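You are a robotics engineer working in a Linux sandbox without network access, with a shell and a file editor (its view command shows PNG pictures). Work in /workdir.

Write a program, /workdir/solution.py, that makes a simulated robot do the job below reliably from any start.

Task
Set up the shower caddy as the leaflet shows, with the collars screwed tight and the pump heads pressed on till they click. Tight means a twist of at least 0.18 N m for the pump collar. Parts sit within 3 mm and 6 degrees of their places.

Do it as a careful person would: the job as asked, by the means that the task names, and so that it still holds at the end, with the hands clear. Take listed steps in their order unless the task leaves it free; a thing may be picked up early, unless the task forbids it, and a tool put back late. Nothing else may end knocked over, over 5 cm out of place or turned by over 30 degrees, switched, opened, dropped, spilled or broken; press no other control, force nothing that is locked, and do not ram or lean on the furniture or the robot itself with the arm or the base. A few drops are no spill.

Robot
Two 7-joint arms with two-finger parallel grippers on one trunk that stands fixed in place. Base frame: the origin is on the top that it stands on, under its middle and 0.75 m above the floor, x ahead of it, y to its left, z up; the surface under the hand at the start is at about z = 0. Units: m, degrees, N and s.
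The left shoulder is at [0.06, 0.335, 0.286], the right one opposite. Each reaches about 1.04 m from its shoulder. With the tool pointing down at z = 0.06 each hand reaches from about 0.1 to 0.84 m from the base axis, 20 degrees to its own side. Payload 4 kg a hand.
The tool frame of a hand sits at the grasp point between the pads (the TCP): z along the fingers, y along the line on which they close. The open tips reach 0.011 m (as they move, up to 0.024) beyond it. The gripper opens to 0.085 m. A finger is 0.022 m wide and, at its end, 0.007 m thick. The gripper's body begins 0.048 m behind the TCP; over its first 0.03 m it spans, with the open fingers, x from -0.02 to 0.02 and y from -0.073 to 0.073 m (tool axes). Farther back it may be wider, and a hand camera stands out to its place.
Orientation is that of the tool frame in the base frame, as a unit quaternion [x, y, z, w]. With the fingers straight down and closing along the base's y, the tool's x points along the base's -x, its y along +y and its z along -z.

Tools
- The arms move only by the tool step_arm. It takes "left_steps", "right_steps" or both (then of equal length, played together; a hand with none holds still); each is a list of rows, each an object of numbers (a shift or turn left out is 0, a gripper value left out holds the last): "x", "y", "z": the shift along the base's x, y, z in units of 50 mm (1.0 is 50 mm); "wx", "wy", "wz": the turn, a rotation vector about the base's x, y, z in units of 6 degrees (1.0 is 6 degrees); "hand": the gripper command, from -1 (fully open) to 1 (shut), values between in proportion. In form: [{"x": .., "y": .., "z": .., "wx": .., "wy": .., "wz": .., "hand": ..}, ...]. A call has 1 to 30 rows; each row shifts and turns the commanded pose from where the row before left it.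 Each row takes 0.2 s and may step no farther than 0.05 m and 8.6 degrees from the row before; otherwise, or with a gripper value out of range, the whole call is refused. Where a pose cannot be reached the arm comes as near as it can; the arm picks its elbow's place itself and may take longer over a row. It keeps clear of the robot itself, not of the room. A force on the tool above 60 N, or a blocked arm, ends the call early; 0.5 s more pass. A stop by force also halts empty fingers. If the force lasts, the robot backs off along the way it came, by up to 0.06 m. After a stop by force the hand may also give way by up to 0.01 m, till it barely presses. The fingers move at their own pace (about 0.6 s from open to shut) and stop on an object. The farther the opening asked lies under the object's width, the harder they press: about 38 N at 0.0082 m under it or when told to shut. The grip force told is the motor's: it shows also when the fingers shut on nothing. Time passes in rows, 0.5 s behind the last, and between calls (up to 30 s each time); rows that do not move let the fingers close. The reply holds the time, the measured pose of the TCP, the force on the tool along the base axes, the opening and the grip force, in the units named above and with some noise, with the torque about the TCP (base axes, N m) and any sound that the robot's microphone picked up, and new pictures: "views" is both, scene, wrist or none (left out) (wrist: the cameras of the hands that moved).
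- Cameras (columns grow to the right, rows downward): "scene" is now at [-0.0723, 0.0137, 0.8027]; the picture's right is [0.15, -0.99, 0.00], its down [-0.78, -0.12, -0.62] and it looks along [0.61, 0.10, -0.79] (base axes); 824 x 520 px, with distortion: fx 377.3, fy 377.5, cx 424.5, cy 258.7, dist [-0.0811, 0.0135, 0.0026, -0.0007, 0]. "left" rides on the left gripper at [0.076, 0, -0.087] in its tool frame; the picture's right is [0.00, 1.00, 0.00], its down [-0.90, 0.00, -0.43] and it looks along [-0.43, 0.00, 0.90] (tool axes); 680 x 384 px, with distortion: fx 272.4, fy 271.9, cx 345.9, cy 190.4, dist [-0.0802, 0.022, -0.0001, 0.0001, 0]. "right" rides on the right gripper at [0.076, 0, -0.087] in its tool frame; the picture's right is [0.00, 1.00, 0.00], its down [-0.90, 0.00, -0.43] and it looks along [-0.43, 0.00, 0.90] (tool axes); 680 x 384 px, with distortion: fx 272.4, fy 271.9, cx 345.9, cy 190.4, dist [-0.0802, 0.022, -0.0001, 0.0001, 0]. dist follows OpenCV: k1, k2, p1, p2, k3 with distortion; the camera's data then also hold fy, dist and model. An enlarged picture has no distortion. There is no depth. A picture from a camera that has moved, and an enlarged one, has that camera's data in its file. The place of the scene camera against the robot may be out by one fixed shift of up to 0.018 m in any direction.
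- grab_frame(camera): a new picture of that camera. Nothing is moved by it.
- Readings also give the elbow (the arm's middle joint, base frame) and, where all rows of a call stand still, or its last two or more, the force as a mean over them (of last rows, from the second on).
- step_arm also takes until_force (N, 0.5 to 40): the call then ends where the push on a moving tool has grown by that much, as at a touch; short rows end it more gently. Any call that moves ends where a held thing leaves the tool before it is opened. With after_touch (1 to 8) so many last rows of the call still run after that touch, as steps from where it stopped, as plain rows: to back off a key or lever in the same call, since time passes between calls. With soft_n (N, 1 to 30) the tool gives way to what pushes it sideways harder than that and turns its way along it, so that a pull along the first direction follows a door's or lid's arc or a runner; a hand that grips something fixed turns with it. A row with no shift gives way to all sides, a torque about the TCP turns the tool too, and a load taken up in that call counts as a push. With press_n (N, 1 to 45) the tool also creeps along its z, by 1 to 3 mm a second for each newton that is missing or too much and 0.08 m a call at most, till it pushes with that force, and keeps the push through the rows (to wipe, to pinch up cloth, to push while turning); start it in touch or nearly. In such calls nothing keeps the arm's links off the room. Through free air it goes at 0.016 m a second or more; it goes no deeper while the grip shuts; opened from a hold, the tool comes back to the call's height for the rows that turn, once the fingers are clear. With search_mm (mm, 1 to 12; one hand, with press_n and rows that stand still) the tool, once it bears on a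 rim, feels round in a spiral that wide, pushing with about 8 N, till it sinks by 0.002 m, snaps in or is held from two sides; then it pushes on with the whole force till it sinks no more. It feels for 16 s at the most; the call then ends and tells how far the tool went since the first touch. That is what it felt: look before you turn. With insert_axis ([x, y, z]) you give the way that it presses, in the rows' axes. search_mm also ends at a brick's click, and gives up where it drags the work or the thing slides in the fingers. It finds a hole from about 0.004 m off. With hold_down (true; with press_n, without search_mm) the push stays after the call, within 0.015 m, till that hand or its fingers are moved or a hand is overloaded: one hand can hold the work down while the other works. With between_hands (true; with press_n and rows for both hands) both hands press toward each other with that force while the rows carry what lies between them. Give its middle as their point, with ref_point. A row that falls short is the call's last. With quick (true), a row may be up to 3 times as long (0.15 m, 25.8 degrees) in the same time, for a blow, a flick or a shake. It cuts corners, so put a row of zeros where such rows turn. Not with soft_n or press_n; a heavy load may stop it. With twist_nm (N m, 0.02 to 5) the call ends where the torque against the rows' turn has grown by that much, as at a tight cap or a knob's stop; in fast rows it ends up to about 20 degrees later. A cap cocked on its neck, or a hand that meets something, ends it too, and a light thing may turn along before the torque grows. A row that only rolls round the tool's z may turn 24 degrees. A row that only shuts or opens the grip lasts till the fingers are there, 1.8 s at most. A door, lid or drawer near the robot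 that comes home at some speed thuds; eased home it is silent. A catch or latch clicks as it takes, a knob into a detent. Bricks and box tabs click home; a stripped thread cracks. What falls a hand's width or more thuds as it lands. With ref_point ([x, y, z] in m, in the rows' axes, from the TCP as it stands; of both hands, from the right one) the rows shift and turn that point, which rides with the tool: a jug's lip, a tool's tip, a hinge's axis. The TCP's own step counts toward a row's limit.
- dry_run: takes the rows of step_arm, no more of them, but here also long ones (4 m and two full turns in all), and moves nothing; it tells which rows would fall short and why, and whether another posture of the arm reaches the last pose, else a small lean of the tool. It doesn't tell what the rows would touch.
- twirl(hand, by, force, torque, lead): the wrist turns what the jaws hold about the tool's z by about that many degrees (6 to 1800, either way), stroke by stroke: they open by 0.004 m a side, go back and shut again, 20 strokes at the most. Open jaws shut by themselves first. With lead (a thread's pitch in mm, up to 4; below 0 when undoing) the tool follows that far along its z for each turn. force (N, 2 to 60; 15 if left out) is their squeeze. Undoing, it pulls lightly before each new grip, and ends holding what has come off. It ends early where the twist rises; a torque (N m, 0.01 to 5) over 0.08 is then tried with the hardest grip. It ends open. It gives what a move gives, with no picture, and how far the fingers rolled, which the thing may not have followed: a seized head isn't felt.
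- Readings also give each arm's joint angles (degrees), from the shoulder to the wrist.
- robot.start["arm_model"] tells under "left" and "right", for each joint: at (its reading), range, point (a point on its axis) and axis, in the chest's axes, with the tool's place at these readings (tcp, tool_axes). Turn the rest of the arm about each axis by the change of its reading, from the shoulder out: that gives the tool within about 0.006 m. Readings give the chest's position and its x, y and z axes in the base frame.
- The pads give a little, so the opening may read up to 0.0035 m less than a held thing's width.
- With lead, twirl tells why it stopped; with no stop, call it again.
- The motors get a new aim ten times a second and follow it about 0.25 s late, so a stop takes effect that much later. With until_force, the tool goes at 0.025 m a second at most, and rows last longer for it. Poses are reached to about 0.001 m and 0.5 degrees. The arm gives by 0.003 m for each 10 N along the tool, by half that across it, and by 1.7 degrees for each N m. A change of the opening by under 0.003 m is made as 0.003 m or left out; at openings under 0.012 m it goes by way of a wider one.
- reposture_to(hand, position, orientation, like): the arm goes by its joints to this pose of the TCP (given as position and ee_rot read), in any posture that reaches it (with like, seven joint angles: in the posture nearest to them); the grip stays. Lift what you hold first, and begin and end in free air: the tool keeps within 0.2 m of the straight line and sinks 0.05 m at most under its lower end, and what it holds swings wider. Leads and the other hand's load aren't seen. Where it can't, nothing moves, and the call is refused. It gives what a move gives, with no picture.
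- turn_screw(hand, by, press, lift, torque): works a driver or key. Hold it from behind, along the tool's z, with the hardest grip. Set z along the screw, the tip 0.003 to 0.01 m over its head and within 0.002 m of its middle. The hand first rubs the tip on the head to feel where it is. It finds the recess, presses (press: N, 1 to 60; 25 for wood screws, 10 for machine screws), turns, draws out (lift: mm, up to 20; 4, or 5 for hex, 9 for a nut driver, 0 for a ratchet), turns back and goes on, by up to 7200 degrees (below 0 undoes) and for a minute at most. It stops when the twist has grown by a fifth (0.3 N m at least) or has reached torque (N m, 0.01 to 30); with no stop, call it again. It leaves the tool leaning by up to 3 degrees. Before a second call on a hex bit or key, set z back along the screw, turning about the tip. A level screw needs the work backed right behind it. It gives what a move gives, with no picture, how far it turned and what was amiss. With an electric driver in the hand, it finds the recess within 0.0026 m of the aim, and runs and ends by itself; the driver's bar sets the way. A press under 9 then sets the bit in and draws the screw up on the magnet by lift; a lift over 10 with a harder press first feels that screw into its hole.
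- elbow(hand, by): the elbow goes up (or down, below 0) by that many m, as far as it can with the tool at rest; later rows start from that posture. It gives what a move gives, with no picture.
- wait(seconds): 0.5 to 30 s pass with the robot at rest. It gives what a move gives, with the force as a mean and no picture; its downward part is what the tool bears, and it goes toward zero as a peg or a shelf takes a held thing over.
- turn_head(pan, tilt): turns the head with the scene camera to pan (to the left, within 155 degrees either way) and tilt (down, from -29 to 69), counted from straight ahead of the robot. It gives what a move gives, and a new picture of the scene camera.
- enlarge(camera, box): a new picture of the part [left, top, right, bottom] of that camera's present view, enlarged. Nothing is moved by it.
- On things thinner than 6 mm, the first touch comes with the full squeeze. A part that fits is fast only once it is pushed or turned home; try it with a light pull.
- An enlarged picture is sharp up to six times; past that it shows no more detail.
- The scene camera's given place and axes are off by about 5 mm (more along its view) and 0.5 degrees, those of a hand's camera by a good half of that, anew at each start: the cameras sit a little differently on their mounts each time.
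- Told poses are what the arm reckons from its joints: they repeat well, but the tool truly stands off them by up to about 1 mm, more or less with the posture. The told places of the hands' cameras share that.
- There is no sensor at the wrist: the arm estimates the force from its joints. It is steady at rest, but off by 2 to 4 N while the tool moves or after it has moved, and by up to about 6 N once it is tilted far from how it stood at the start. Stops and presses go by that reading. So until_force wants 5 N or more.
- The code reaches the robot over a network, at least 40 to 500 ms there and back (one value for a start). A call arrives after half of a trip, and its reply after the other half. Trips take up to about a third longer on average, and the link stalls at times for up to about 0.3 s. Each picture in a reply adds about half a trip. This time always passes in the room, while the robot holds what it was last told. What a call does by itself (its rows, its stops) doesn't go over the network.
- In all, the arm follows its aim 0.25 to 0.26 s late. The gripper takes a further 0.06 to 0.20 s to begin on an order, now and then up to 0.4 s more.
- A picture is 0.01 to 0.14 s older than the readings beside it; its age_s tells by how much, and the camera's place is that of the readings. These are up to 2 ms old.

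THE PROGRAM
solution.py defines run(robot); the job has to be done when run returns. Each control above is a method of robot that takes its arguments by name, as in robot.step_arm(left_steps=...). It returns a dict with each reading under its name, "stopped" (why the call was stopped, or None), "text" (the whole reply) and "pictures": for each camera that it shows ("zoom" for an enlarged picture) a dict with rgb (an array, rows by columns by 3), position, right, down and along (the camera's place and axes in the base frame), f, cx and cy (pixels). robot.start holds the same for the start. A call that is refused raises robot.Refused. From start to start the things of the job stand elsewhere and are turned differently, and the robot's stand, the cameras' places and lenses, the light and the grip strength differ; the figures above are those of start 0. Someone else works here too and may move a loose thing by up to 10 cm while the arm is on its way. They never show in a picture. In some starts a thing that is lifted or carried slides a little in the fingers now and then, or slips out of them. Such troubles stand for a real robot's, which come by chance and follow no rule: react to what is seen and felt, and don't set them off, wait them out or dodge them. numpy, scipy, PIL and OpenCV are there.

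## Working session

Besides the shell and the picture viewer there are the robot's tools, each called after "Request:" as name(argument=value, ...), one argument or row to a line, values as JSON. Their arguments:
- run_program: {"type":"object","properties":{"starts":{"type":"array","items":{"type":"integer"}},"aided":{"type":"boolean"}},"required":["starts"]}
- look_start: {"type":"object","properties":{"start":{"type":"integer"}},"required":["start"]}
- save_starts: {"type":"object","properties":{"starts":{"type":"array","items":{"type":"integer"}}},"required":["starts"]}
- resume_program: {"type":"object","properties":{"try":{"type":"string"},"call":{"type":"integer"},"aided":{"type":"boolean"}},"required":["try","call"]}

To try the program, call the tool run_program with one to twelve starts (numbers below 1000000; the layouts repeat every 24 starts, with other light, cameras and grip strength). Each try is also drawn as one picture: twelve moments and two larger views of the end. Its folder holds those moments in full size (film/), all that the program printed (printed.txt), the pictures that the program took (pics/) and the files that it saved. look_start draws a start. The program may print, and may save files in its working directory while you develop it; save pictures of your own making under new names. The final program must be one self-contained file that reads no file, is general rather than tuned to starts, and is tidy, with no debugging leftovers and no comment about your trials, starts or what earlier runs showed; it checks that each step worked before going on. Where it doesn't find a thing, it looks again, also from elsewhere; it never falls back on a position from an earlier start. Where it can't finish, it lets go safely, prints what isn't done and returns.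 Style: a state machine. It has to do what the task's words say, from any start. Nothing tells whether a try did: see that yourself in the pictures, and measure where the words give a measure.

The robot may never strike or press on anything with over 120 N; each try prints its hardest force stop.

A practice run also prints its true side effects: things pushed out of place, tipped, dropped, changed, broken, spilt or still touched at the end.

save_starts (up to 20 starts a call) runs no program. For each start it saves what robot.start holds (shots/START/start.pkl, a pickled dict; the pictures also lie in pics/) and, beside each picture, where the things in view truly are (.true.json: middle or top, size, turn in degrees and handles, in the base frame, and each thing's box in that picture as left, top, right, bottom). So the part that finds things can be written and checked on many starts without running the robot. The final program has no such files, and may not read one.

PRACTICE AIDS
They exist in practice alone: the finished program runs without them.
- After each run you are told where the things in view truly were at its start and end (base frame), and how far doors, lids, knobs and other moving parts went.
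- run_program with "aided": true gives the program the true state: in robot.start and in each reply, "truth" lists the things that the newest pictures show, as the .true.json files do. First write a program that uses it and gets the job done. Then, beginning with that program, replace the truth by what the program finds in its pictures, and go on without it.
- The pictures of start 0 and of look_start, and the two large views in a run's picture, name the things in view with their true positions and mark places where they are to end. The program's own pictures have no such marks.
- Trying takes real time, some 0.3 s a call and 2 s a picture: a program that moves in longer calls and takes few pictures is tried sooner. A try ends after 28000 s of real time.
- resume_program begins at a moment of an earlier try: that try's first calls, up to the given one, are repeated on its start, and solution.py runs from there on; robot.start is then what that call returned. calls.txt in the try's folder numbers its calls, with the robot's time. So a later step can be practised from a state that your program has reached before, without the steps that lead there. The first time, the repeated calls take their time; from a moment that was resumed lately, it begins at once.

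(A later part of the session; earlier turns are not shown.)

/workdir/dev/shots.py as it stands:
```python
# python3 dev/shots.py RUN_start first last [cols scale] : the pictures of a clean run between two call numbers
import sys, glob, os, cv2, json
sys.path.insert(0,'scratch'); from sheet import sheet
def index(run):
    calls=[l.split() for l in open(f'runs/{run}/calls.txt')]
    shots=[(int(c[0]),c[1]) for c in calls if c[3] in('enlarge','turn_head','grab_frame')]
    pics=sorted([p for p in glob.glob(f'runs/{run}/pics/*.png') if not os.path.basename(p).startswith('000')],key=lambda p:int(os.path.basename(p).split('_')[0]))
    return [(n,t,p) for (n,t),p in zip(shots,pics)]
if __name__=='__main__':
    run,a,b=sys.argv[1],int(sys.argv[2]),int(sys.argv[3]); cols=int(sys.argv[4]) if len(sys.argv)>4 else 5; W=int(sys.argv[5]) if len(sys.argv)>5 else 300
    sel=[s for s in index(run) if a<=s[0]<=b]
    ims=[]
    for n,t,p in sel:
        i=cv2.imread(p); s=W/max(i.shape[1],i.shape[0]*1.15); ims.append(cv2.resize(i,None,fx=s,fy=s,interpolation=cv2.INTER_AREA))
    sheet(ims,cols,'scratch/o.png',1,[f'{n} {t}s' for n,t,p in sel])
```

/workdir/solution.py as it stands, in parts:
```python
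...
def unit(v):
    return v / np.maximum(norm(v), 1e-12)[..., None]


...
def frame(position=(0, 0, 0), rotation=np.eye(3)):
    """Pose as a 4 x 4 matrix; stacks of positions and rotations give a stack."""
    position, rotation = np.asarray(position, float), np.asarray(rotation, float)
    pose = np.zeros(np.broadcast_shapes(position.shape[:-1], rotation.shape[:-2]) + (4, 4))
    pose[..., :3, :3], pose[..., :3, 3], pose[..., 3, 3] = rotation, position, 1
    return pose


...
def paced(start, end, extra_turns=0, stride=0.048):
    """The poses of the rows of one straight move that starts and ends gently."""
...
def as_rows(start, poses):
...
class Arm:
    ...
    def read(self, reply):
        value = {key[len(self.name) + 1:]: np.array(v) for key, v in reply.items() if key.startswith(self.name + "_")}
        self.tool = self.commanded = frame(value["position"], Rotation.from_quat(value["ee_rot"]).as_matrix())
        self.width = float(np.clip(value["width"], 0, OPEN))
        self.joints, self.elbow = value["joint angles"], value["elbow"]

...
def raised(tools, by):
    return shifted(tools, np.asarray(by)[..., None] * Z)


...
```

```bash
cd /workdir && cat dev/resume2.py dev/stop3.py scratch/cases.txt build.sh; cat scratch/ed.py; grep -l "slid along" runs/*/printed.txt; grep -l "limit at" runs/*/printed.txt; cat dev/hook.py
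```

```text
import pickle as _pk, json as _js
def _pic(path):
    d = _js.load(open(path + '.json')); d['rgb'] = cv2.imread(path + '.png')[..., ::-1].copy(); return d
_CASE = {}
def _restore(s):
    name, w = _CASE['run'], s.world
    r = s.rig.robot.wait(seconds=0.5)
    for a in s.rig.arms: a.read(r)
    things, cams, sides = _pk.load(open(f'/workdir/scratch/state_{name}.pkl', 'rb'))
    for t, (p, u) in zip(w.fixtures + w.parts, things): t.pose, t.sure = p, u
    for c, (m, t) in zip([s.rig.scene] + [a.camera for a in s.rig.arms], cams): c.mount[:] = m; c.table = t
    w.tray.shape = tray_shape(); w.unknown = Solids(); w.table = Table.__new__(Table); w.table.sides = sides; s.surveyed = True
    first = sorted(__import__('glob').glob(f'/workdir/runs/{name}/pics/0[01]?_scene.png'))[1]
    w.first_view = View(_pic(first[:-4]), s.rig.scene, sum((a.solids_at(a.home) for a in s.rig.arms), s.rig.feet) + solids_of(w.parts))
    s.rig.overview(); heads = [p for p in w.parts if p.name == 'head']; pegs = [p.pose for p in heads]
    for st in s.steps[:_CASE['done']]:
        st.part = [p for p in s.loose_parts if p.name == st.kind.name][0]; w.placed.append(st.part)
        st.part.pose = w.caddy.pose @ st.seat; st.fast = bool(st.fastening); st.done = st.part.sure = True
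    s.step = s.steps[_CASE['done']]; s.part = part = [p for p in s.loose_parts if p.name == s.step.kind.name][0]
    if 'peg' in _CASE: heads[2].pose = pegs[_CASE['peg']]
    del s.steps[_CASE['until']:]; s.inspect = lambda: State.FINISH
    arm = s.rig.arms[_CASE['arm']]
    if _CASE.get('free'):
        part.pose = part.last = w.rack.pose @ at(*_CASE['free']); part.sure = False
        return State.CHOOSE
    if _CASE.get('held'):
        arm.load, arm.hold, arm.held_width = part, inverse(s.step.kind.grips[_CASE['held']].tool), arm.width; part.pose = arm.tool @ arm.hold; part.sure = True
        print('joints', arm.joints, 'elbow', arm.elbow)
        if _CASE.get('noroute'):
            old = w.travel; n = [0]; w.travel = lambda *a, **k: old(*a, **k) if not n else n.pop(); w.park(arm); w.travel = old
            print('parked', arm.parked, arm.joints, arm.width); return State.DONE
        return State.RECOVER
    if _CASE.get('lost'):
        arm.load, arm.hold, arm.held_width = part, at(z=28) @ frame(rotation=DOWN), 0.0225; part.pose = arm.tool @ arm.hold
        return State.RECOVER
    goals = raised(s.seat, s.step.drop) @ s.step.kind.symmetries
    grip, goal = min(((g, goal) for g in s.step.kind.grips for goal in goals), key=lambda x: arm.error(raised(x[1] @ x[0].tool, s.step.entry)))
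    arm.load, arm.hold, arm.held_width = part, inverse(grip.tool), arm.width; part.pose = arm.tool @ arm.hold
    leave = Station(0, arm, grip, goal @ grip.tool, round(grip.width + 0.016, 3), grip.depth + 0.008, s.step.entry)
    s.move = Plan(0, part, grip.tool, leave, leave)
    return State.ALIGN
_init = Job.__init__
def _ji(s, robot):
    cases = eval(open('/workdir/scratch/cases.txt').read())
    _CASE.update(min(cases, key=lambda c: abs(c['t'] - robot.start['t']))); name = _CASE['run']
    robot.start = _pk.load(open(f'/workdir/shots/{int(name.split("start")[1]) % 24}/start.pkl', 'rb')); _init(s, robot)
    for a in s.rig.arms: a.lens = View(_pic(f'/workdir/runs/{name}/pics/000_{a.name}'), a.camera)
Job.__init__ = _ji
Job.survey = _restore


_after = Job.after
def _af(s, setback):
    s.n1 = getattr(s, 'n1', 0) + 1; r = _after(s, setback)
    return State.DONE if s.n1 > _CASE.get('setbacks', 0) else r
Job.after = _af
[dict(run='048_start144',t=881.5,done=8,until=9,arm=0,held=157,noroute=1,setbacks=4),
 dict(run='045_start131',t=679,done=8,until=9,arm=0,free=(15,20,10),setbacks=6),
 dict(run='039_start125',t=852.8,done=10,until=12,arm=0,peg=1),
 dict(run='039_start123',t=913,done=10,until=12,arm=0,peg=2,lost=1,setbacks=7),
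 dict(run='039_start124',t=265,done=2,until=3,arm=1)]
#!/bin/bash
# ./build.sh final | dev [extra.py]
cd /workdir
if [ "$1" = final ]; then cat src/*.py > solution.py; else cat src/*.py $2 dev/hook.py > solution.py; fi
python3 -m py_compile solution.py && wc -l solution.py
def sub(path, old, new, count=1):
    s=open(path).read(); assert s.count(old)>=1, (path, old[:60]); assert count!=1 or s.count(old)==1,(path,'multi',old[:60]); open(path,'w').write(s.replace(old,new))
def between(path, a, b, new):
    s=open(path).read(); assert s.count(a)==1,(path,a,s.count(a)); i=s.index(a); j=len(s) if b is None else s.index(b,i+1); open(path,'w').write(s[:i]+new+s[j:])
A,B,C,D,E,F,G,H=['/workdir/src/'+n+'.py' for n in 'a_geometry b_models c_vision d_search e_robot f_planning g_world h_job'.split()]
runs/020_start12/printed.txt
runs/020_start5/printed.txt
runs/020_start7/printed.txt
runs/021_start14/printed.txt
runs/021_start16/printed.txt
runs/024_start53/printed.txt
runs/024_start71/printed.txt
runs/039_start125/printed.txt
runs/039_start129/printed.txt
runs/044_start123/printed.txt
runs/045_start127/printed.txt
runs/045_start131/printed.txt
runs/019_start10/printed.txt
runs/020_start0/printed.txt
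runs/023_start47/printed.txt
runs/039_start124/printed.txt
runs/053_start159/printed.txt


# ---- development logging (not part of the final program)
import pickle as _pickle, time as _time, traceback as _tb
_LOG = open('log.txt', 'w'); _REC = []; _ST = dict(n=0, t=0, truth=None, t0=_time.time())
def _log(*a):
    print(f"[{_ST['n']} {_ST['t']:.0f}s]", *a, file=_LOG, flush=True)
def _p(p):
    return 'None' if p is None else f"{(p[:3,3]*1000).round(1).tolist()} y{heading(p[:3,0]):.1f} t{angle_between(p[:3,2],Z):.1f}"
def _r(v, k=1): return np.round(v, k).tolist()
class _Spy:
    def __init__(s, robot): s._r = robot; s.start = robot.start; s.Refused = robot.Refused
    def __getattr__(s, name):
        f = getattr(s._r, name)
        def call(**k):
            try: r = f(**k)
            except s._r.Refused as e:
                _log('REFUSED', name, e); raise
            _ST['last'] = r; _ST['n'] += 1; _ST['t'] = r.get('t', _ST['t'])
            for pic in r.get('pictures', {}).values(): pic['n'] = _ST['n']
            if r.get('truth'): _ST['truth'] = r['truth']
            extra = [l for l in r['text'].split('\n') if l and not l.startswith(('t:', 'left_', 'right_', 'chest', 'head pan', 'truth', 'left joints allow', 'right joints allow', 'stops so far'))] if name not in ('enlarge', 'grab_frame', 'turn_head') else []
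            if r.get('stopped') or extra or name in ('elbow', 'reposture_to'):
                h = k.get('hand') or ('left' if 'left_steps' in k else 'right')
                _log('   ', name, h, {a: b for a, b in k.items() if not a.endswith('steps') and a not in ('hand', 'position', 'orientation', 'like')}, '|'.join(extra).replace('the force on the tool changed by as much as was asked; the commanded pose now lies on the row\'s line, as far along', 'FORCE')[:600], 'F', r.get(h + '_ft_force'), 'w', r.get(h + '_width'))
            return r
        return call
_rd = Arm.read
def _read(s, reply):
    _rd(s, reply); s.force, s.moment = np.array(reply[s.name + '_ft_force']), np.array(reply[s.name + '_moment'])
Arm.read = _read
_view_init = View.__init__
def _vi(s, picture, camera, robot=Solids()):
    _view_init(s, picture, camera, robot); s.n = picture.get('n', 0)
    if s.n: _REC.append(('view', s.n, {k: v for k, v in picture.items() if k != 'rgb'}, robot.poses, robot.halves, robot.rounds, camera.mount, camera.table, id(camera), _ST['truth'], camera.slop))
View.__init__ = _vi
def _wrap(cls, name, after):
    f = getattr(cls, name)
    def g(s, *a, **k):
        t = _time.time(); r = f(s, *a, **k); after(s, r, _time.time() - t, *a, **k); return r
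    g.__name__ = name; setattr(cls, name, g)
def _truth(thing, pose=None):
    if not _ST['truth'] or thing.pose is None: return ''
    m = apply(thing.pose if pose is None else pose, thing.shape.middle)
    c = [t for t in _ST['truth'] if thing.name.split()[-1] == t['name'].split()[-1] and norm(np.array(t['centre']) - m) < 0.03]
    return f" TRUE{_r((np.array(c[0]['centre']) - m) * 1000)} t{c[0].get('tilt')} y{c[0].get('yaw')}" if c else ''
def _world(w): return [(t.name, None if t.pose is None else t.pose.copy()) for t in w.fixtures + w.parts]
def _sight(w, f, dt, thing, views, *a, **k):
    if 'quiet' in _ST: return _ST['quiet'].append(f)
    if thing.name == 'caddy' and a[0][0] == 5 and f.support < _ST['near'] + 0.08: return
    _ST['near'] = f.support
    d = difference(f.pose, thing.pose); sol = solids_of(w.others(thing))
    each = '/'.join('%.2f:%.1f' % edge_support(thing.shape, f.pose, [v], sol) for v in views)
    _log(f'  sight {thing.name} #{[v.n for v in views]} d{_r(d[:3]*1000)} r{_r(np.degrees(d[3:]))} p{f.support:.2f} ({each}) c{f.colour:.2f}{"" if f.fits else " UNFIT"}' + _truth(thing, f.pose))
    for v in views: _REC.append(('sight', v.n, thing.name, thing.pose.copy(), f.pose, [(t.name, t.pose.copy()) for t in w.others(thing)], a, k, [v.n for v in views]))
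_wrap(World, 'sight', _sight)
_wrap(World, 'note', lambda w, r, dt, part, f: _log(f'  note {part.name}', f and f'{_p(f.pose)} p{f.support:.2f} c{f.colour:.2f} s{f.score:.2f}' + _truth(part)))
_wrap(World, 'look', lambda w, r, dt, m, *a, **k: _log(f'  look {_r(m,2)} #{w.views and w.views[-1].n} eye {w.views and _r(w.views[-1].eye,2)} {dt:.0f}s'))
def _fix(w, r, dt):
    for t in w.fixtures: _log('  fixture', t.name, _p(t.pose), _truth(t))
    for c in [a.camera for a in w.rig.arms] + [w.rig.scene]: d = difference(c.mount, np.eye(4)); _log('  mount', _r(d[:3] * 1000), _r(np.degrees(d[3:]), 2))
_wrap(World, 'find_fixture', lambda w, f, dt, t, *a: _log(f'  fixfind {t.name}', f and f'{_p(f.pose)} p{f.support:.2f} {dt:.0f}s'))
_wrap(World, 'seek', lambda w, r, dt, part, *a: _log(f'  SOUGHT {part.name} {r} {dt:.0f}s'))
_wrap(Arm, 'step', lambda a, r, dt, rows, **k: k.get('until_force') == 12 and _log('  step', len(rows), _p(a.tool), 'F', a.force, 'M', a.moment, 'w', a.width))
_wrap(World, 'survey_fixtures', _fix); _wrap(World, 'survey_parts', _fix)
_wrap(Arm, 'feel', lambda a, r, dt, *x, **k: _log(f'  feel met={r} tool {_p(a.tool)} part {_p(a.load.pose) if a.load else ""} F{_r(a.force)}'))
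_wrap(Arm, 'grip', lambda a, r, dt, o: _log(f'  grip {o} w={a.width}'))
_wrap(Arm, 'push_down', lambda a, r, dt, *x, **k: _log(f'  push {x} {k} tool {_p(a.tool)} part {_p(a.load.pose) if a.load else ""} F{_r(a.force)} M{_r(a.moment,2)} w{a.width}' + (_truth(a.load) if a.load else '')))
_sl = World.fit_load
def _sight_load(w, arm, views, *a):
    _ST['quiet'] = []; before = arm.hold.copy(); part = arm.load; p0 = part.pose.copy(); f = _sl(w, arm, views, *a); q = _ST.pop('quiet')
    lo = q[-1]; dl = difference(inverse(arm.tool) @ lo.pose, before); sol = solids_of(w.others(part))
    each = '/'.join('%.2f:%.1f' % edge_support(part.shape, f.pose, [v], sol) for v in views)
    _log(f'  held {part.name} #{[v.n for v in views]} firm p{q[0].support:.2f} loose p{lo.support:.2f} {_r(dl[:3]*1000)} {_r(np.degrees(dl[3:]))} {"SLID" if f is lo else "firm"} ({each})' + _truth(part, f.pose))
    for v in views: _REC.append(('sight', v.n, part.name, p0, f.pose, [(t.name, t.pose.copy()) for t in w.others(part)], (), dict(tool=arm.tool.copy(), width=arm.width), [v.n for v in views]))
    return f
World.fit_load = _sight_load
_wrap(World, 'search_load', lambda w, f, dt, arm, views: _log(f'  turned? p{f.support:.2f} c{f.colour:.2f} {_r(np.degrees(difference(inverse(arm.tool) @ f.pose, arm.hold)[3:]))}'))
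def _mv(p):
    return f'{p.arm.name} cost {p.cost:.1f} lean {angle_between(p.take.grip.tool[:3,2],-Z):.0f} w {p.take.grip.width*1000:.0f} open {p.take.opening}/{p.leave.opening if p.leave else "PICKUP"}' + (' THEN ' + _mv(p.then) if p.then else '')
def _state(name):
    f = getattr(Job, name)
    def g(s):
        w = s.world; _ST['job'] = s
        _REC.append(('state', _ST['n'], name, _world(w), [(a.tool, a.joints, a.width) for a in s.rig.arms], w.table and w.table.sides, _ST.setdefault('all', list(s.steps)).index(s.step),
                     dict(sure=[t.sure for t in w.parts], steps=[(t.part and w.parts.index(t.part), t.fast, t.done) for t in _ST['all']], last=[t.last for t in w.parts], mounts=[(c.mount.copy(), c.table) for c in [s.rig.scene] + [a.camera for a in s.rig.arms]],
                          loads=[(a.load and w.parts.index(a.load), a.hold, a.held_width) for a in s.rig.arms])))
        if name not in ('choose', 'find', 'plan', 'approach', 'grasp', 'carry', 'align', 'lower', 'push', 'release', 'check'): _log('STATE', name)
        t = _time.process_time()
        try: r = f(s)
        except (Setback, ValueError) as e:
            _log('SETBACK', s.step.kind.name, 'in', name, ':', e if isinstance(e, Setback) else _tb.format_exc()); _pickle.dump(_REC, open('rec.pkl', 'wb')); raise
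        if name == 'plan' and r in (State.APPROACH, State.CARRY):
            _log(f'== {s.part.name} {_mv(s.move)} from {_p(s.part.pose)} cpu {_time.process_time()-t:.0f}s real {_time.time()-_ST["t0"]:.0f}s')
        return r
    g.__name__ = name; setattr(Job, name, g)
for _n in State:
    if _n is not State.DONE: _state(_n.name.lower())
_run = run
def run(robot):
    _REC.append(('start', {k: v for k, v in robot.start.items()}))
    try: _run(_Spy(robot))
    except BaseException:
        _log(_tb.format_exc()); print(_tb.format_exc()[-400:])
    finally:
        _log('END real', round(_time.time() - _ST['t0']), 'cpu', round(_time.process_time()), 'MB', __import__('resource').getrusage(0).ru_maxrss // 1024)
        _pickle.dump(_REC, open('rec.pkl', 'wb'))
```

```bash
cd /workdir && for f in $(grep -l "STATE drag" runs/*/log.txt); do echo "## $f"; grep -A9 "STATE drag" $f | grep -v "sight" | cut -c1-420 | head -14; done | tail -120
```

```text
[97 287s] SETBACK orange bottle in drag : there is no way to it
[97 287s] STATE recover
[97 287s] STATE drag
[98 323s]     elbow right {'by': 0.15073149585020545} right hand out of reach, approached as far as the arm can: row 1|hardest press of base, trunk or arm so far: 71 N|stops so far: 1 F [-0.9, -2.1, -1.0] w 0.0659
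[98 323s] SETBACK orange bottle in drag : there is no way to it
[98 323s] STATE recover
[98 323s] STATE take_stock
[99 331s]     elbow right {'by': 0.15073149585020545} right hand out of reach, approached as far as the arm can: row 1|hardest press of base, trunk or arm so far: 71 N|stops so far: 1 F [-1.0, -2.3, -0.9] w 0.0659
## runs/020_start15/log.txt
[773 1782s] STATE drag
[777 1798s]     step_arm right {'until_force': 6} stopped in row 11 (right hand): FORCE as the tool got F [-0.2, -1.2, 1.8] w 0.004
[777 1798s]   feel met=True tool [833.2, -165.5, 52.6] y20.1 t159.6 part  F[-0.2, -1.2, 1.8]
[779 1805s]     step_arm right {} stopped in row 5 (right hand): the held thing left the tool; the commanded pose is now the measured one F [-0.1, -1.2, -1.6] w 0.0019
[779 1805s] SETBACK grid in drag : the right arm was stopped: stopped in row 5 (right hand): the held thing left the tool; the commanded pose is now the measured one
[779 1805s] STATE recover
[779 1805s] STATE take_stock
## runs/020_start5/log.txt
[240 474s] STATE drag
[244 489s]     step_arm left {'until_force': 6} stopped in row 11 (left hand): FORCE as the tool got F [0.5, 0.8, 2.2] w 0.0024
[244 489s]   feel met=True tool [378.0, -143.7, 42.1] y-59.7 t179.7 part  F[0.5, 0.8, 2.2]
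[246 494s] SETBACK tube in drag : it had to be slid along
[246 494s] STATE recover
[246 494s] STATE take_stock
--
[255 507s] STATE drag
[260 526s]     step_arm left {'until_force': 6} stopped in row 11 (left hand): FORCE as the tool got F [0.8, 1.7, 2.0] w 0.0024
[260 526s]   feel met=True tool [381.0, -144.4, 41.9] y-60.3 t179.7 part  F[0.8, 1.7, 2.0]
[262 532s] SETBACK tube in drag : it had to be slid along
[262 532s] STATE recover
[262 532s] STATE take_stock
--
## runs/020_start7/log.txt
[148 300s] STATE drag
[152 314s]     step_arm left {'until_force': 6} stopped in row 9 (left hand): FORCE as the tool got F [1.6, -3.5, 0.4] w 0.002
[152 314s]   feel met=True tool [445.0, 277.2, 61.4] y-20.3 t160.2 part  F[1.6, -3.5, 0.4]
[154 320s] SETBACK tube in drag : it had to be slid along
[154 320s] STATE recover
[154 320s] STATE take_stock
## runs/021_start14/log.txt
[439 1194s] STATE drag
[444 1223s]   feel met=False tool [482.2, -31.5, 83.1] y-139.8 t145.0 part  F[0.6, -1.7, 0.3]
[445 1224s] SETBACK purple plate in drag : it had to be slid along
[445 1224s] STATE recover
[445 1224s] STATE take_stock
--
[454 1240s] STATE drag
[456 1262s]     reposture_to right {}  F [0.6, 0.0, 0.5] w 0.0852
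[461 1277s]   feel met=False tool [485.3, -33.1, 82.7] y-120.1 t144.9 part  F[-2.0, -5.8, 0.5]
[462 1279s] SETBACK purple plate in drag : it had to be slid along
[462 1279s] STATE recover
[462 1279s] STATE take_stock
--
[503 1354s] STATE drag
## runs/021_start16/log.txt
[458 1097s] STATE drag
[459 1129s]     elbow right {'by': 0.05167087457523267} right hand out of reach, approached as far as the arm can: row 1 F [-1.1, 1.0, -0.8] w 0.066
[461 1136s]     reposture_to right {}  F [-2.5, 0.3, 0.8] w 0.066
[465 1144s]     step_arm left {'until_force': 6} stopped in row 10 (left hand): FORCE as the tool got F [0.0, 3.3, 1.0] w 0.0033
[465 1144s]   feel met=True tool [476.6, -363.4, 64.4] y-60.1 t160.1 part  F[0.0, 3.3, 1.0]
[467 1151s] SETBACK orange plate in drag : it had to be slid along
[467 1151s] STATE recover
[467 1151s] STATE take_stock
## runs/023_start24/log.txt
[93 200s] STATE drag
[97 213s]     step_arm right {'until_force': 6} stopped in row 11 (right hand): FORCE as the tool got F [-0.6, 0.7, 0.3] w 0.0036
[97 213s]   feel met=True tool [825.4, -551.3, 76.3] y-20.2 t159.7 part  F[-0.6, 0.7, 0.3]
[99 219s]     step_arm right {} stopped in row 5 (right hand): the held thing left the tool; the commanded pose is now the measured one F [0.4, -1.2, -1.5] w 0.0021
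[99 219s] SETBACK orange bottle in drag : the right arm was stopped: stopped in row 5 (right hand): the held thing left the tool; the commanded pose is now the measured one
[99 219s] STATE recover
[99 219s] STATE take_stock
## runs/024_start53/log.txt
[462 1206s] STATE drag
[463 1218s]     step_arm right {} stops so far: 1, the hardest at 73 N F [-0.6, 1.5, -0.6] w 0.0853
[464 1222s]     step_arm left {} stops so far: 1, the hardest at 73 N F [-0.5, -3.3, -2.7] w 0.0031
[467 1226s]     step_arm left {'until_force': 6} stops so far: 1, the hardest at 73 N|stopped in row 10 (left hand): FORCE as the tool got F [-1.1, -1.1, -0.7] w 0.0031
[467 1226s]   feel met=True tool [533.1, 29.5, 190.8] y-40.1 t159.9 part  F[-1.1, -1.1, -0.7]
[468 1231s]     step_arm left {'press_n': 10, 'insert_axis': [0, 0, -1]} stops so far: 1, the hardest at 73 N F [0.5, -0.9, 0.9] w 0.0031
[469 1233s]     step_arm left {} stops so far: 1, the hardest at 73 N F [1.0, -1.1, -1.3] w 0.0031
[469 1233s] SETBACK head in drag : it had to be slid along
[469 1233s] STATE recover
## runs/024_start71/log.txt
[1284 2714s] STATE drag
[1289 2734s]     step_arm right {'until_force': 6} stopped in row 10 (right hand): FORCE as the tool got F [-0.1, 0.7, 4.1] w 0.0037
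[1289 2734s]   feel met=True tool [387.9, -17.8, 57.0] y120.5 t160.1 part  F[-0.1, 0.7, 4.1]
[1291 2738s] SETBACK head in drag : it had to be slid along
[1291 2738s] STATE recover
[1291 2738s] STATE take_stock
[1292 2739s]     elbow right {'by': 0.02138547522127987}  F [-0.3, 1.3, 2.1] w 0.0028
## runs/029_start72/log.txt
[88 234s] STATE drag
[94 255s]     step_arm right {'until_force': 6} stopped in row 11 (right hand): FORCE as the tool got F [-0.1, 0.0, 3.0] w 0.002
[94 255s]   feel met=True tool [793.5, -487.4, 76.4] y-20.2 t159.8 part  F[-0.1, 0.0, 3.0]
[96 259s]     step_arm right {} stopped in row 4 (right hand): the held thing left the tool; the commanded pose is now the measured one F [-0.8, 0.2, 1.7] w 0.002
[96 259s] SETBACK orange bottle in drag : the right arm was stopped: stopped in row 4 (right hand): the held thing left the tool; the commanded pose is now the measured one
[96 259s] STATE recover
[96 259s] STATE take_stock
## runs/030_start87/log.txt
[432 1174s] STATE drag
[438 1192s]     step_arm right {'until_force': 6} stopped in row 10 (right hand): FORCE as the tool got F [-1.2, -0.8, -0.6] w 0.002
[438 1192s]   feel met=True tool [832.9, -164.0, 53.5] y20.1 t160.1 part  F[-1.2, -0.8, -0.6]
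[440 1199s]     step_arm right {} stopped in row 4 (right hand): the held thing left the tool; the commanded pose is now the measured one F [-0.4, 1.8, -4.3] w 0.002
[440 1199s] SETBACK grid in drag : the right arm was stopped: stopped in row 4 (right hand): the held thing left the tool; the commanded pose is now the measured one
[440 1199s] STATE recover
[440 1199s] STATE take_stock
[441 1201s]     elbow right {'by': 0.021372086102255494}  F [-2.0, 1.1, -0.9] w 0.002
## runs/036_start81/log.txt
[8 994s] STATE drag
[13 1024s]     step_arm left {'until_force': 6} stopped in row 11 (left hand): FORCE as the tool got F [-0.8, 0.6, 0.9] w 0.0004
[13 1024s]   feel met=True tool [332.0, 199.8, 36.6] y84.3 t124.8 part  F[-0.8, 0.6, 0.9]
[15 1030s]     step_arm left {} stopped in row 3 (left hand): the held thing left the tool; the commanded pose is now the measured one F [-0.1, 1.7, -0.8] w 0.002
[15 1030s] SETBACK collar in drag : the left arm was stopped: stopped in row 3 (left hand): the held thing left the tool; the commanded pose is now the measured one
[15 1030s] STATE recover
[15 1030s] STATE take_stock
## runs/044_start123/log.txt
[39 996s] STATE drag
[44 1024s]     step_arm left {'until_force': 6} stopped in row 10 (left hand): FORCE as the tool got F [1.6, 0.8, -0.7] w 0.0032
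[44 1024s]   feel met=True tool [511.4, -18.4, 45.0] y28.3 t159.8 part  F[1.6, 0.8, -0.7]
[46 1029s] SETBACK head in drag : it had to be slid along
[46 1029s] STATE recover
[46 1029s] STATE take_stock
```

```bash
cd /workdir && for r in runs/*_start111 runs/*_start135 runs/*_start87; do echo $r; cat $r/printed.txt; done; cat runs/053_start159/pics/455_zoom.json | tr -d ' \n'; python3 dev/shots.py 053_start159 454 456 2 900
```

```text
runs/037_start111
tube: the left arm was stopped: stopped in row 7 (left hand): the held thing left the tool; the commanded pose is now the measured one
grid: there is no way to it from where the arms stood
grid: it is not where it was
grid: there is no way to it from where the arms stood
grid: the right arm was stopped: stopped in row 4 (right hand): the held thing left the tool; the commanded pose is now the measured one
the caddy is set up
runs/047_start135
grid: there is no way to it from where the arms stood
grid: it is not where it was
the caddy is set up
runs/030_start87
orange bottle: it is not where it was
grid: the right arm was stopped: stopped in row 4 (right hand): the held thing left the tool; the commanded pose is now the measured one
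soap: it is off the middle
the caddy is set upcat: runs/053_start159/pics/455_zoom.json: No such file or directory
```

View /workdir/scratch/o.png

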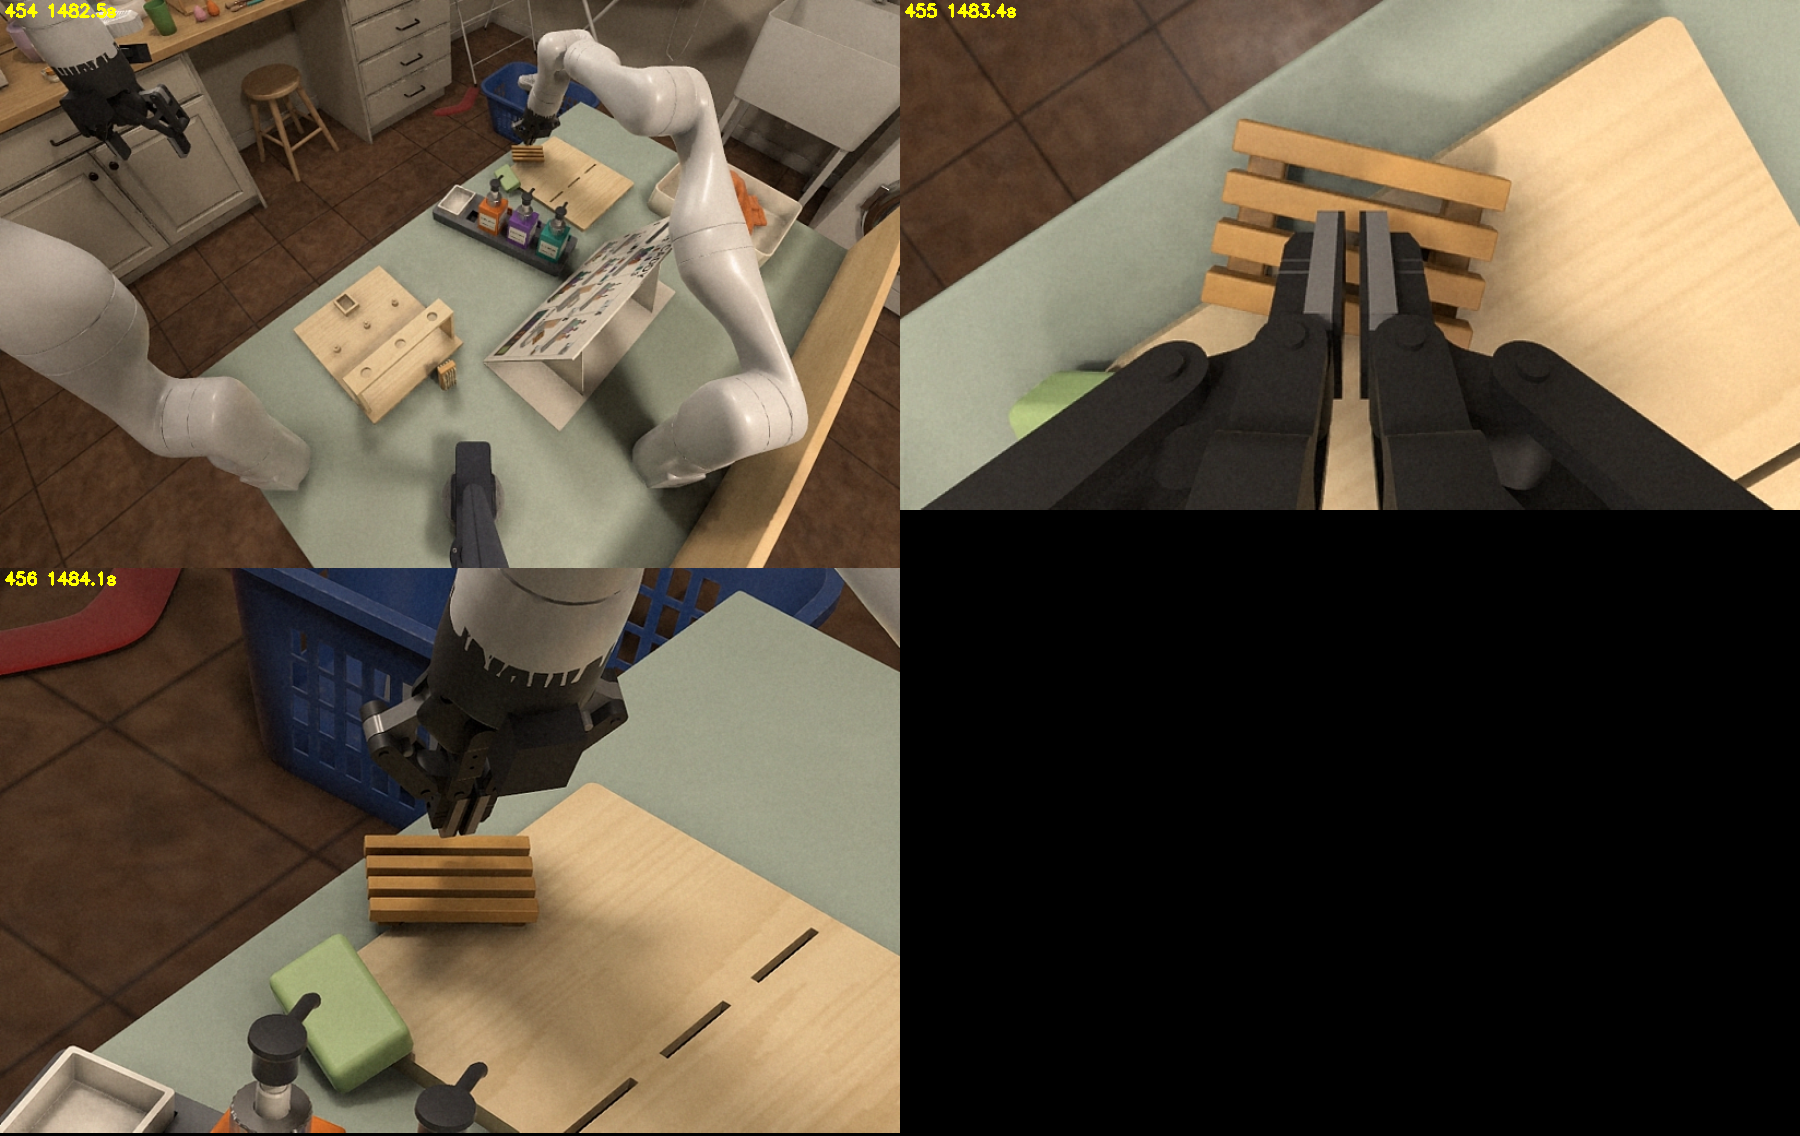

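```bash
cd /workdir && cat > dev/p22.py <<'EOF'


def run(robot):
    start = dict(robot.start)
    def show(label, r):
        print(label, r.get("t"), r["right_position"], r["right_ft_force"], r["right_moment"], r["right_width"], r["right_joint angles"], r["right_elbow"], r.get("stopped"))
    show("start", start)
    print(start.get("text", "")[-600:])
    mode = open("/workdir/scratch/mode.txt").read().strip()
    tool = frame(start["right_position"], Rotation.from_quat(start["right_ee_rot"]).as_matrix())
    if "ease" in mode:
        axis = unit(0.18 * unit((np.array([0.06, -0.335, 0]) - tool[:3, 3]) * (1, 1, 0)) - Z) if "slant" in mode else -Z
        show("ease", robot.step_arm(right_steps=[{} for _ in range(9)], press_n=2, insert_axis=axis.tolist()))
    if "wait" in mode:
        show("wait", robot.wait(seconds=0.5))
        show("still", robot.step_arm(right_steps=[{}, {}]))
    show("lift", robot.step_arm(right_steps=as_rows(tool, paced(tool, raised(tool, 0.028), stride=0.015)) + [{}]))
    robot.grab_frame(camera="right")
    raise SystemExit("probe only")
EOF
echo plain > scratch/mode.txt; cat src/*.py dev/p22.py > solution.py
```

```text
(no output)
```

Request:
resume_program(
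  try="053_start159",
  call=458,
)

```text
start 159: the program crashed; ended at 1410 s after 2 calls; force stops 0; side effects: none; picture: runs/054_start159/film.png
truly, at the start (base frame, m): shower caddy middle [0.581, -0.08, 0.015], turned 58.0 degrees; refill bottle middle [0.688, -0.356, 0.068], turned -79.0 degrees; pump tube middle [0.29, 0.071, 0.084], turned 135.0 degrees; name plate middle [0.689, -0.223, 0.021], turned 135.0 degrees; refill bottle middle [0.597, -0.27, 0.068], turned -46.0 degrees; pump tube middle [0.237, 0.124, 0.084], turned 135.0 degrees; name plate middle [0.795, -0.329, 0.021], turned 135.0 degrees; refill bottle middle [0.842, -0.436, 0.025], turned -87.0 degrees; pump tube middle [0.184, 0.177, 0.084], turned 135.0 degrees; name plate middle [0.742, -0.276, 0.021], turned 135.0 degrees; drip dish middle [0.926, -0.252, 0.023], turned 52.0 degrees; soap grid middle [0.841, -0.162, 0.02], turned 179.0 degrees; olive soap middle [0.745, -0.101, 0.021], turned 113.0 degrees; hand brush middle [0.205, 0.044, 0.044], turned 34.0 degrees; pump collar middle [0.44, 0.243, 0.019], turned -30.0 degrees; pump head middle [0.386, 0.166, 0.032], turned 135.0 degrees
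truly, at the end (base frame, m): shower caddy middle [0.58, -0.08, 0.015], turned 58.0 degrees; refill bottle middle [0.5, -0.181, 0.064], turned -32.0 degrees; pump tube middle [0.501, -0.181, 0.086], turned 140.0 degrees; name plate middle [0.544, -0.207, 0.035], turned -122.0 degrees; refill bottle middle [0.54, -0.117, 0.064], turned -32.0 degrees; name plate middle [0.583, -0.144, 0.035], turned -122.0 degrees; refill bottle middle [0.579, -0.053, 0.064], turned 58.0 degrees; pump tube middle [0.58, -0.053, 0.087], turned 148.0 degrees; name plate middle [0.623, -0.081, 0.035], turned -122.0 degrees; drip dish middle [0.648, 0.03, 0.033], turned 58.0 degrees; soap grid middle [0.765, -0.184, 0.02], turned -171.0 degrees; olive soap middle [0.744, -0.099, 0.021], turned 114.0 degrees; hand brush middle [0.205, 0.044, 0.044], turned 34.0 degrees; pump collar middle [0.5, -0.181, 0.115], turned -70.0 degrees; pump head middle [0.384, 0.165, 0.032], turned 135.0 degrees; pump collar middle [0.179, 0.105, 0.015], turned 9.0 degrees
start 1407.1 [0.7737, -0.1908, 0.051] [6.3, -0.4, 9.2] [0.21, 0.13, 0.2] 0.003 [5.4, 58.1, -13.3, 66.3, 20.9, 36.2, -11.7] [0.4158, -0.302, 0.5089] None
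joint angles: [-5.2, 6.5, 18.4, 80.9, -2.1, 93.0, 23.5]
left_elbow: [0.1088, 0.3399, 0.7039]
right_position: [0.7737, -0.1908, 0.051]
right_ee_rot: [0.976, 0.114, 0.186, -0.003]
right_ft_force: [6.3, -0.4, 9.2]
right_moment: [0.21, 0.13, 0.2]
right_width: 0.003
right_grip_force: 0.1
right_joint angles: [5.4, 58.1, -13.3, 66.3, 20.9, 36.2, -11.7]
right_elbow: [0.4158, -0.302, 0.5089]
right joints allow a turn about the tool's z of: [210.0, -210.0]
chest position: [-0.0003, -0.0001, 0.2859]
chest axes: [[1.0, 0.0, 0.0003], [0.0, 1.0, -0.0001], [-0.0003, 0.0001, 1.0]]
head pan, tilt: [-0.1, 56.1]
lift 1409.1 [0.7676, -0.1919, 0.0677] [-0.6, -2.2, -0.9] [0.26, 0.09, 0.1] 0.0033 [5.4, 56.5, -13.5, 66.1, 20.3, 39.1, -11.2] [0.4091, -0.3019, 0.5189] None
probe only
```

```bash
cd /workdir && echo "wait" > scratch/mode.txt; grep -h -B4 "passed its limit" runs/02[4-9]*/log.txt runs/03*/log.txt runs/04*/log.txt 2>/dev/null | cut -c1-300 | head -50
```

```text
[300 815s] STATE press
[302 820s]     step_arm left {'until_force': 6} stopped in row 9 (left hand): FORCE as the tool got F [0.9, -0.5, 0.3] w 0.0019
[302 820s]   feel met=True tool [447.1, -73.6, 195.9] y-43.6 t179.7 part  F[0.9, -0.5, 0.3]
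[303 823s]   push (30, 2) {} tool [448.2, -73.5, 195.2] y-43.7 t179.3 part  F[-4.1, 5.1, 29.6]
[304 824s]     step_arm left {'press_n': 45, 'insert_axis': [0, 0, -1]} heard: snap|stops so far: 1, the hardest at 60 N|stopped in row 4 (left hand): the force on the tool passed its limit at 60 N (the readings are from after the stop); the commanded pose is now the measured one F [-0.2, -0.6, 4.0]
--
[405 1083s]     step_arm left {'until_force': 6} stopped in row 8 (left hand): FORCE as the tool got F [1.0, -1.7, 1.7] w 0.0017
[405 1083s]   feel met=True tool [545.3, 30.4, 196.2] y-39.4 t179.8 part  F[1.0, -1.7, 1.7]
[406 1086s]   push (30, 2) {} tool [547.7, 30.2, 196.0] y-39.3 t179.0 part  F[-3.5, 2.6, 30.3]
[407 1089s]   push (45, 2) {} tool [548.8, 29.1, 195.9] y-39.3 t178.7 part  F[-6.2, 3.9, 44.7]
[408 1090s]     step_arm left {'press_n': 45, 'insert_axis': [0, 0, -1]} heard: snap|stops so far: 1, the hardest at 73 N|stopped in row 3 (left hand): the force on the tool passed its limit at 73 N (the readings are from after the stop); the commanded pose is now the measured one F [1.0, -1.3, 0.5]
```

Request:
resume_program(
  try="053_start159",
  call=458,
)

```text
start 159: the program crashed; ended at 1413 s after 4 calls; force stops 0; side effects: none; picture: runs/055_start159/film.png
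truly, at the start (base frame, m): shower caddy middle [0.581, -0.08, 0.015], turned 58.0 degrees; refill bottle middle [0.688, -0.356, 0.068], turned -79.0 degrees; pump tube middle [0.29, 0.071, 0.084], turned 135.0 degrees; name plate middle [0.689, -0.223, 0.021], turned 135.0 degrees; refill bottle middle [0.597, -0.27, 0.068], turned -46.0 degrees; pump tube middle [0.237, 0.124, 0.084], turned 135.0 degrees; name plate middle [0.795, -0.329, 0.021], turned 135.0 degrees; refill bottle middle [0.842, -0.436, 0.025], turned -87.0 degrees; pump tube middle [0.184, 0.177, 0.084], turned 135.0 degrees; name plate middle [0.742, -0.276, 0.021], turned 135.0 degrees; drip dish middle [0.926, -0.252, 0.023], turned 52.0 degrees; soap grid middle [0.841, -0.162, 0.02], turned 179.0 degrees; olive soap middle [0.745, -0.101, 0.021], turned 113.0 degrees; hand brush middle [0.205, 0.044, 0.044], turned 34.0 degrees; pump collar middle [0.44, 0.243, 0.019], turned -30.0 degrees; pump head middle [0.386, 0.166, 0.032], turned 135.0 degrees
truly, at the end (base frame, m): shower caddy middle [0.58, -0.08, 0.015], turned 58.0 degrees; refill bottle middle [0.5, -0.181, 0.064], turned -32.0 degrees; pump tube middle [0.501, -0.181, 0.086], turned 140.0 degrees; refill bottle middle [0.54, -0.117, 0.064], turned -32.0 degrees; name plate middle [0.583, -0.144, 0.035], turned -122.0 degrees; refill bottle middle [0.579, -0.053, 0.064], turned 58.0 degrees; pump tube middle [0.58, -0.053, 0.087], turned 148.0 degrees; name plate middle [0.623, -0.081, 0.035], turned -122.0 degrees; drip dish middle [0.648, 0.03, 0.033], turned 58.0 degrees; soap grid middle [0.766, -0.184, 0.02], turned -171.0 degrees; olive soap middle [0.744, -0.099, 0.021], turned 114.0 degrees; hand brush middle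 [0.205, 0.044, 0.044], turned 34.0 degrees; pump collar middle [0.5, -0.181, 0.115], turned -70.0 degrees; pump head middle [0.384, 0.165, 0.032], turned 135.0 degrees; pump collar middle [0.179, 0.105, 0.015], turned 9.0 degrees; pump head middle [0.548, -0.122, 0.159], turned 58.0 degrees
start 1407.1 [0.7737, -0.1908, 0.051] [6.3, -0.4, 9.2] [0.21, 0.13, 0.2] 0.003 [5.4, 58.1, -13.3, 66.3, 20.9, 36.2, -11.7] [0.4158, -0.302, 0.5089] None
joint angles: [-5.2, 6.5, 18.4, 80.9, -2.1, 93.0, 23.5]
left_elbow: [0.1088, 0.3399, 0.7039]
right_position: [0.7737, -0.1908, 0.051]
right_ee_rot: [0.976, 0.114, 0.186, -0.003]
right_ft_force: [6.3, -0.4, 9.2]
right_moment: [0.21, 0.13, 0.2]
right_width: 0.003
right_grip_force: 0.1
right_joint angles: [5.4, 58.1, -13.3, 66.3, 20.9, 36.2, -11.7]
right_elbow: [0.4158, -0.302, 0.5089]
right joints allow a turn about the tool's z of: [210.0, -210.0]
chest position: [-0.0003, -0.0001, 0.2859]
chest axes: [[1.0, 0.0, 0.0003], [0.0, 1.0, -0.0001], [-0.0003, 0.0001, 1.0]]
head pan, tilt: [-0.1, 56.1]
wait 1408.6 [0.7737, -0.1908, 0.051] [6.3, -0.5, 9.1] [0.24, 0.12, 0.2] 0.003 [5.4, 58.1, -13.3, 66.3, 20.9, 36.2, -11.7] [0.4158, -0.302, 0.5089] None
still 1410.0 [0.7737, -0.1908, 0.051] [6.4, -0.5, 9.3] [0.23, 0.15, 0.2] 0.003 [5.4, 58.1, -13.3, 66.3, 20.9, 36.2, -11.7] [0.4158, -0.302, 0.5089] None
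lift 1412.0 [0.768, -0.1921, 0.0682] [0.3, -0.6, -1.5] [0.07, -0.02, 0.12] 0.0033 [5.2, 56.7, -13.8, 65.5, 20.1, 39.8, -10.8] [0.4099, -0.3041, 0.518] None
probe only
```

```bash
cd /workdir && echo "ease" > scratch/mode.txt; sed -i '/print(start.get("text"/d' dev/p22.py; cat src/*.py dev/p22.py > solution.py; grep -n "examine(" src/*.py
```

```text
src/g_world.py:236:    def examine(self, part):
src/g_world.py:276:            self.examine(part)
src/g_world.py:297:                self.examine(part)
src/h_job.py:445:            world.examine(part)
```

Request:
resume_program(
  try="053_start159",
  call=458,
)

```text
start 159: the program crashed; ended at 1413 s after 3 calls; force stops 0; side effects: none; picture: runs/056_start159/film.png
truly, at the start (base frame, m): shower caddy middle [0.581, -0.08, 0.015], turned 58.0 degrees; refill bottle middle [0.688, -0.356, 0.068], turned -79.0 degrees; pump tube middle [0.29, 0.071, 0.084], turned 135.0 degrees; name plate middle [0.689, -0.223, 0.021], turned 135.0 degrees; refill bottle middle [0.597, -0.27, 0.068], turned -46.0 degrees; pump tube middle [0.237, 0.124, 0.084], turned 135.0 degrees; name plate middle [0.795, -0.329, 0.021], turned 135.0 degrees; refill bottle middle [0.842, -0.436, 0.025], turned -87.0 degrees; pump tube middle [0.184, 0.177, 0.084], turned 135.0 degrees; name plate middle [0.742, -0.276, 0.021], turned 135.0 degrees; drip dish middle [0.926, -0.252, 0.023], turned 52.0 degrees; soap grid middle [0.841, -0.162, 0.02], turned 179.0 degrees; olive soap middle [0.745, -0.101, 0.021], turned 113.0 degrees; hand brush middle [0.205, 0.044, 0.044], turned 34.0 degrees; pump collar middle [0.44, 0.243, 0.019], turned -30.0 degrees; pump head middle [0.386, 0.166, 0.032], turned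 135.0 degrees
truly, at the end (base frame, m): shower caddy middle [0.58, -0.08, 0.015], turned 58.0 degrees; refill bottle middle [0.5, -0.181, 0.064], turned -32.0 degrees; pump tube middle [0.501, -0.181, 0.086], turned 140.0 degrees; refill bottle middle [0.54, -0.117, 0.064], turned -32.0 degrees; name plate middle [0.583, -0.144, 0.035], turned -122.0 degrees; refill bottle middle [0.579, -0.053, 0.064], turned 58.0 degrees; pump tube middle [0.58, -0.053, 0.087], turned 148.0 degrees; name plate middle [0.623, -0.081, 0.035], turned -122.0 degrees; drip dish middle [0.648, 0.03, 0.033], turned 58.0 degrees; soap grid middle [0.766, -0.184, 0.02], turned -170.0 degrees; olive soap middle [0.744, -0.099, 0.021], turned 114.0 degrees; hand brush middle [0.205, 0.044, 0.044], turned 34.0 degrees; pump collar middle [0.5, -0.181, 0.115], turned -70.0 degrees; pump head middle [0.384, 0.165, 0.032], turned 135.0 degrees; pump collar middle [0.179, 0.105, 0.015], turned 9.0 degrees; pump head middle [0.548, -0.122, 0.159], turned 58.0 degrees
start 1407.1 [0.7737, -0.1908, 0.051] [6.3, -0.4, 9.2] [0.21, 0.13, 0.2] 0.003 [5.4, 58.1, -13.3, 66.3, 20.9, 36.2, -11.7] [0.4158, -0.302, 0.5089] None
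ease 1409.9 [0.769, -0.1919, 0.0513] [0.6, 0.5, 2.4] [0.02, -0.03, 0.01] 0.0033 [5.3, 58.0, -13.5, 66.3, 20.7, 37.5, -11.4] [0.415, -0.303, 0.5099] None
lift 1411.9 [0.7673, -0.1925, 0.0768] [-0.3, -0.8, -0.6] [0.06, 0.06, 0.12] 0.0033 [5.0, 55.8, -14.1, 65.8, 20.0, 40.2, -10.6] [0.4059, -0.3049, 0.5229] None
probe only
```

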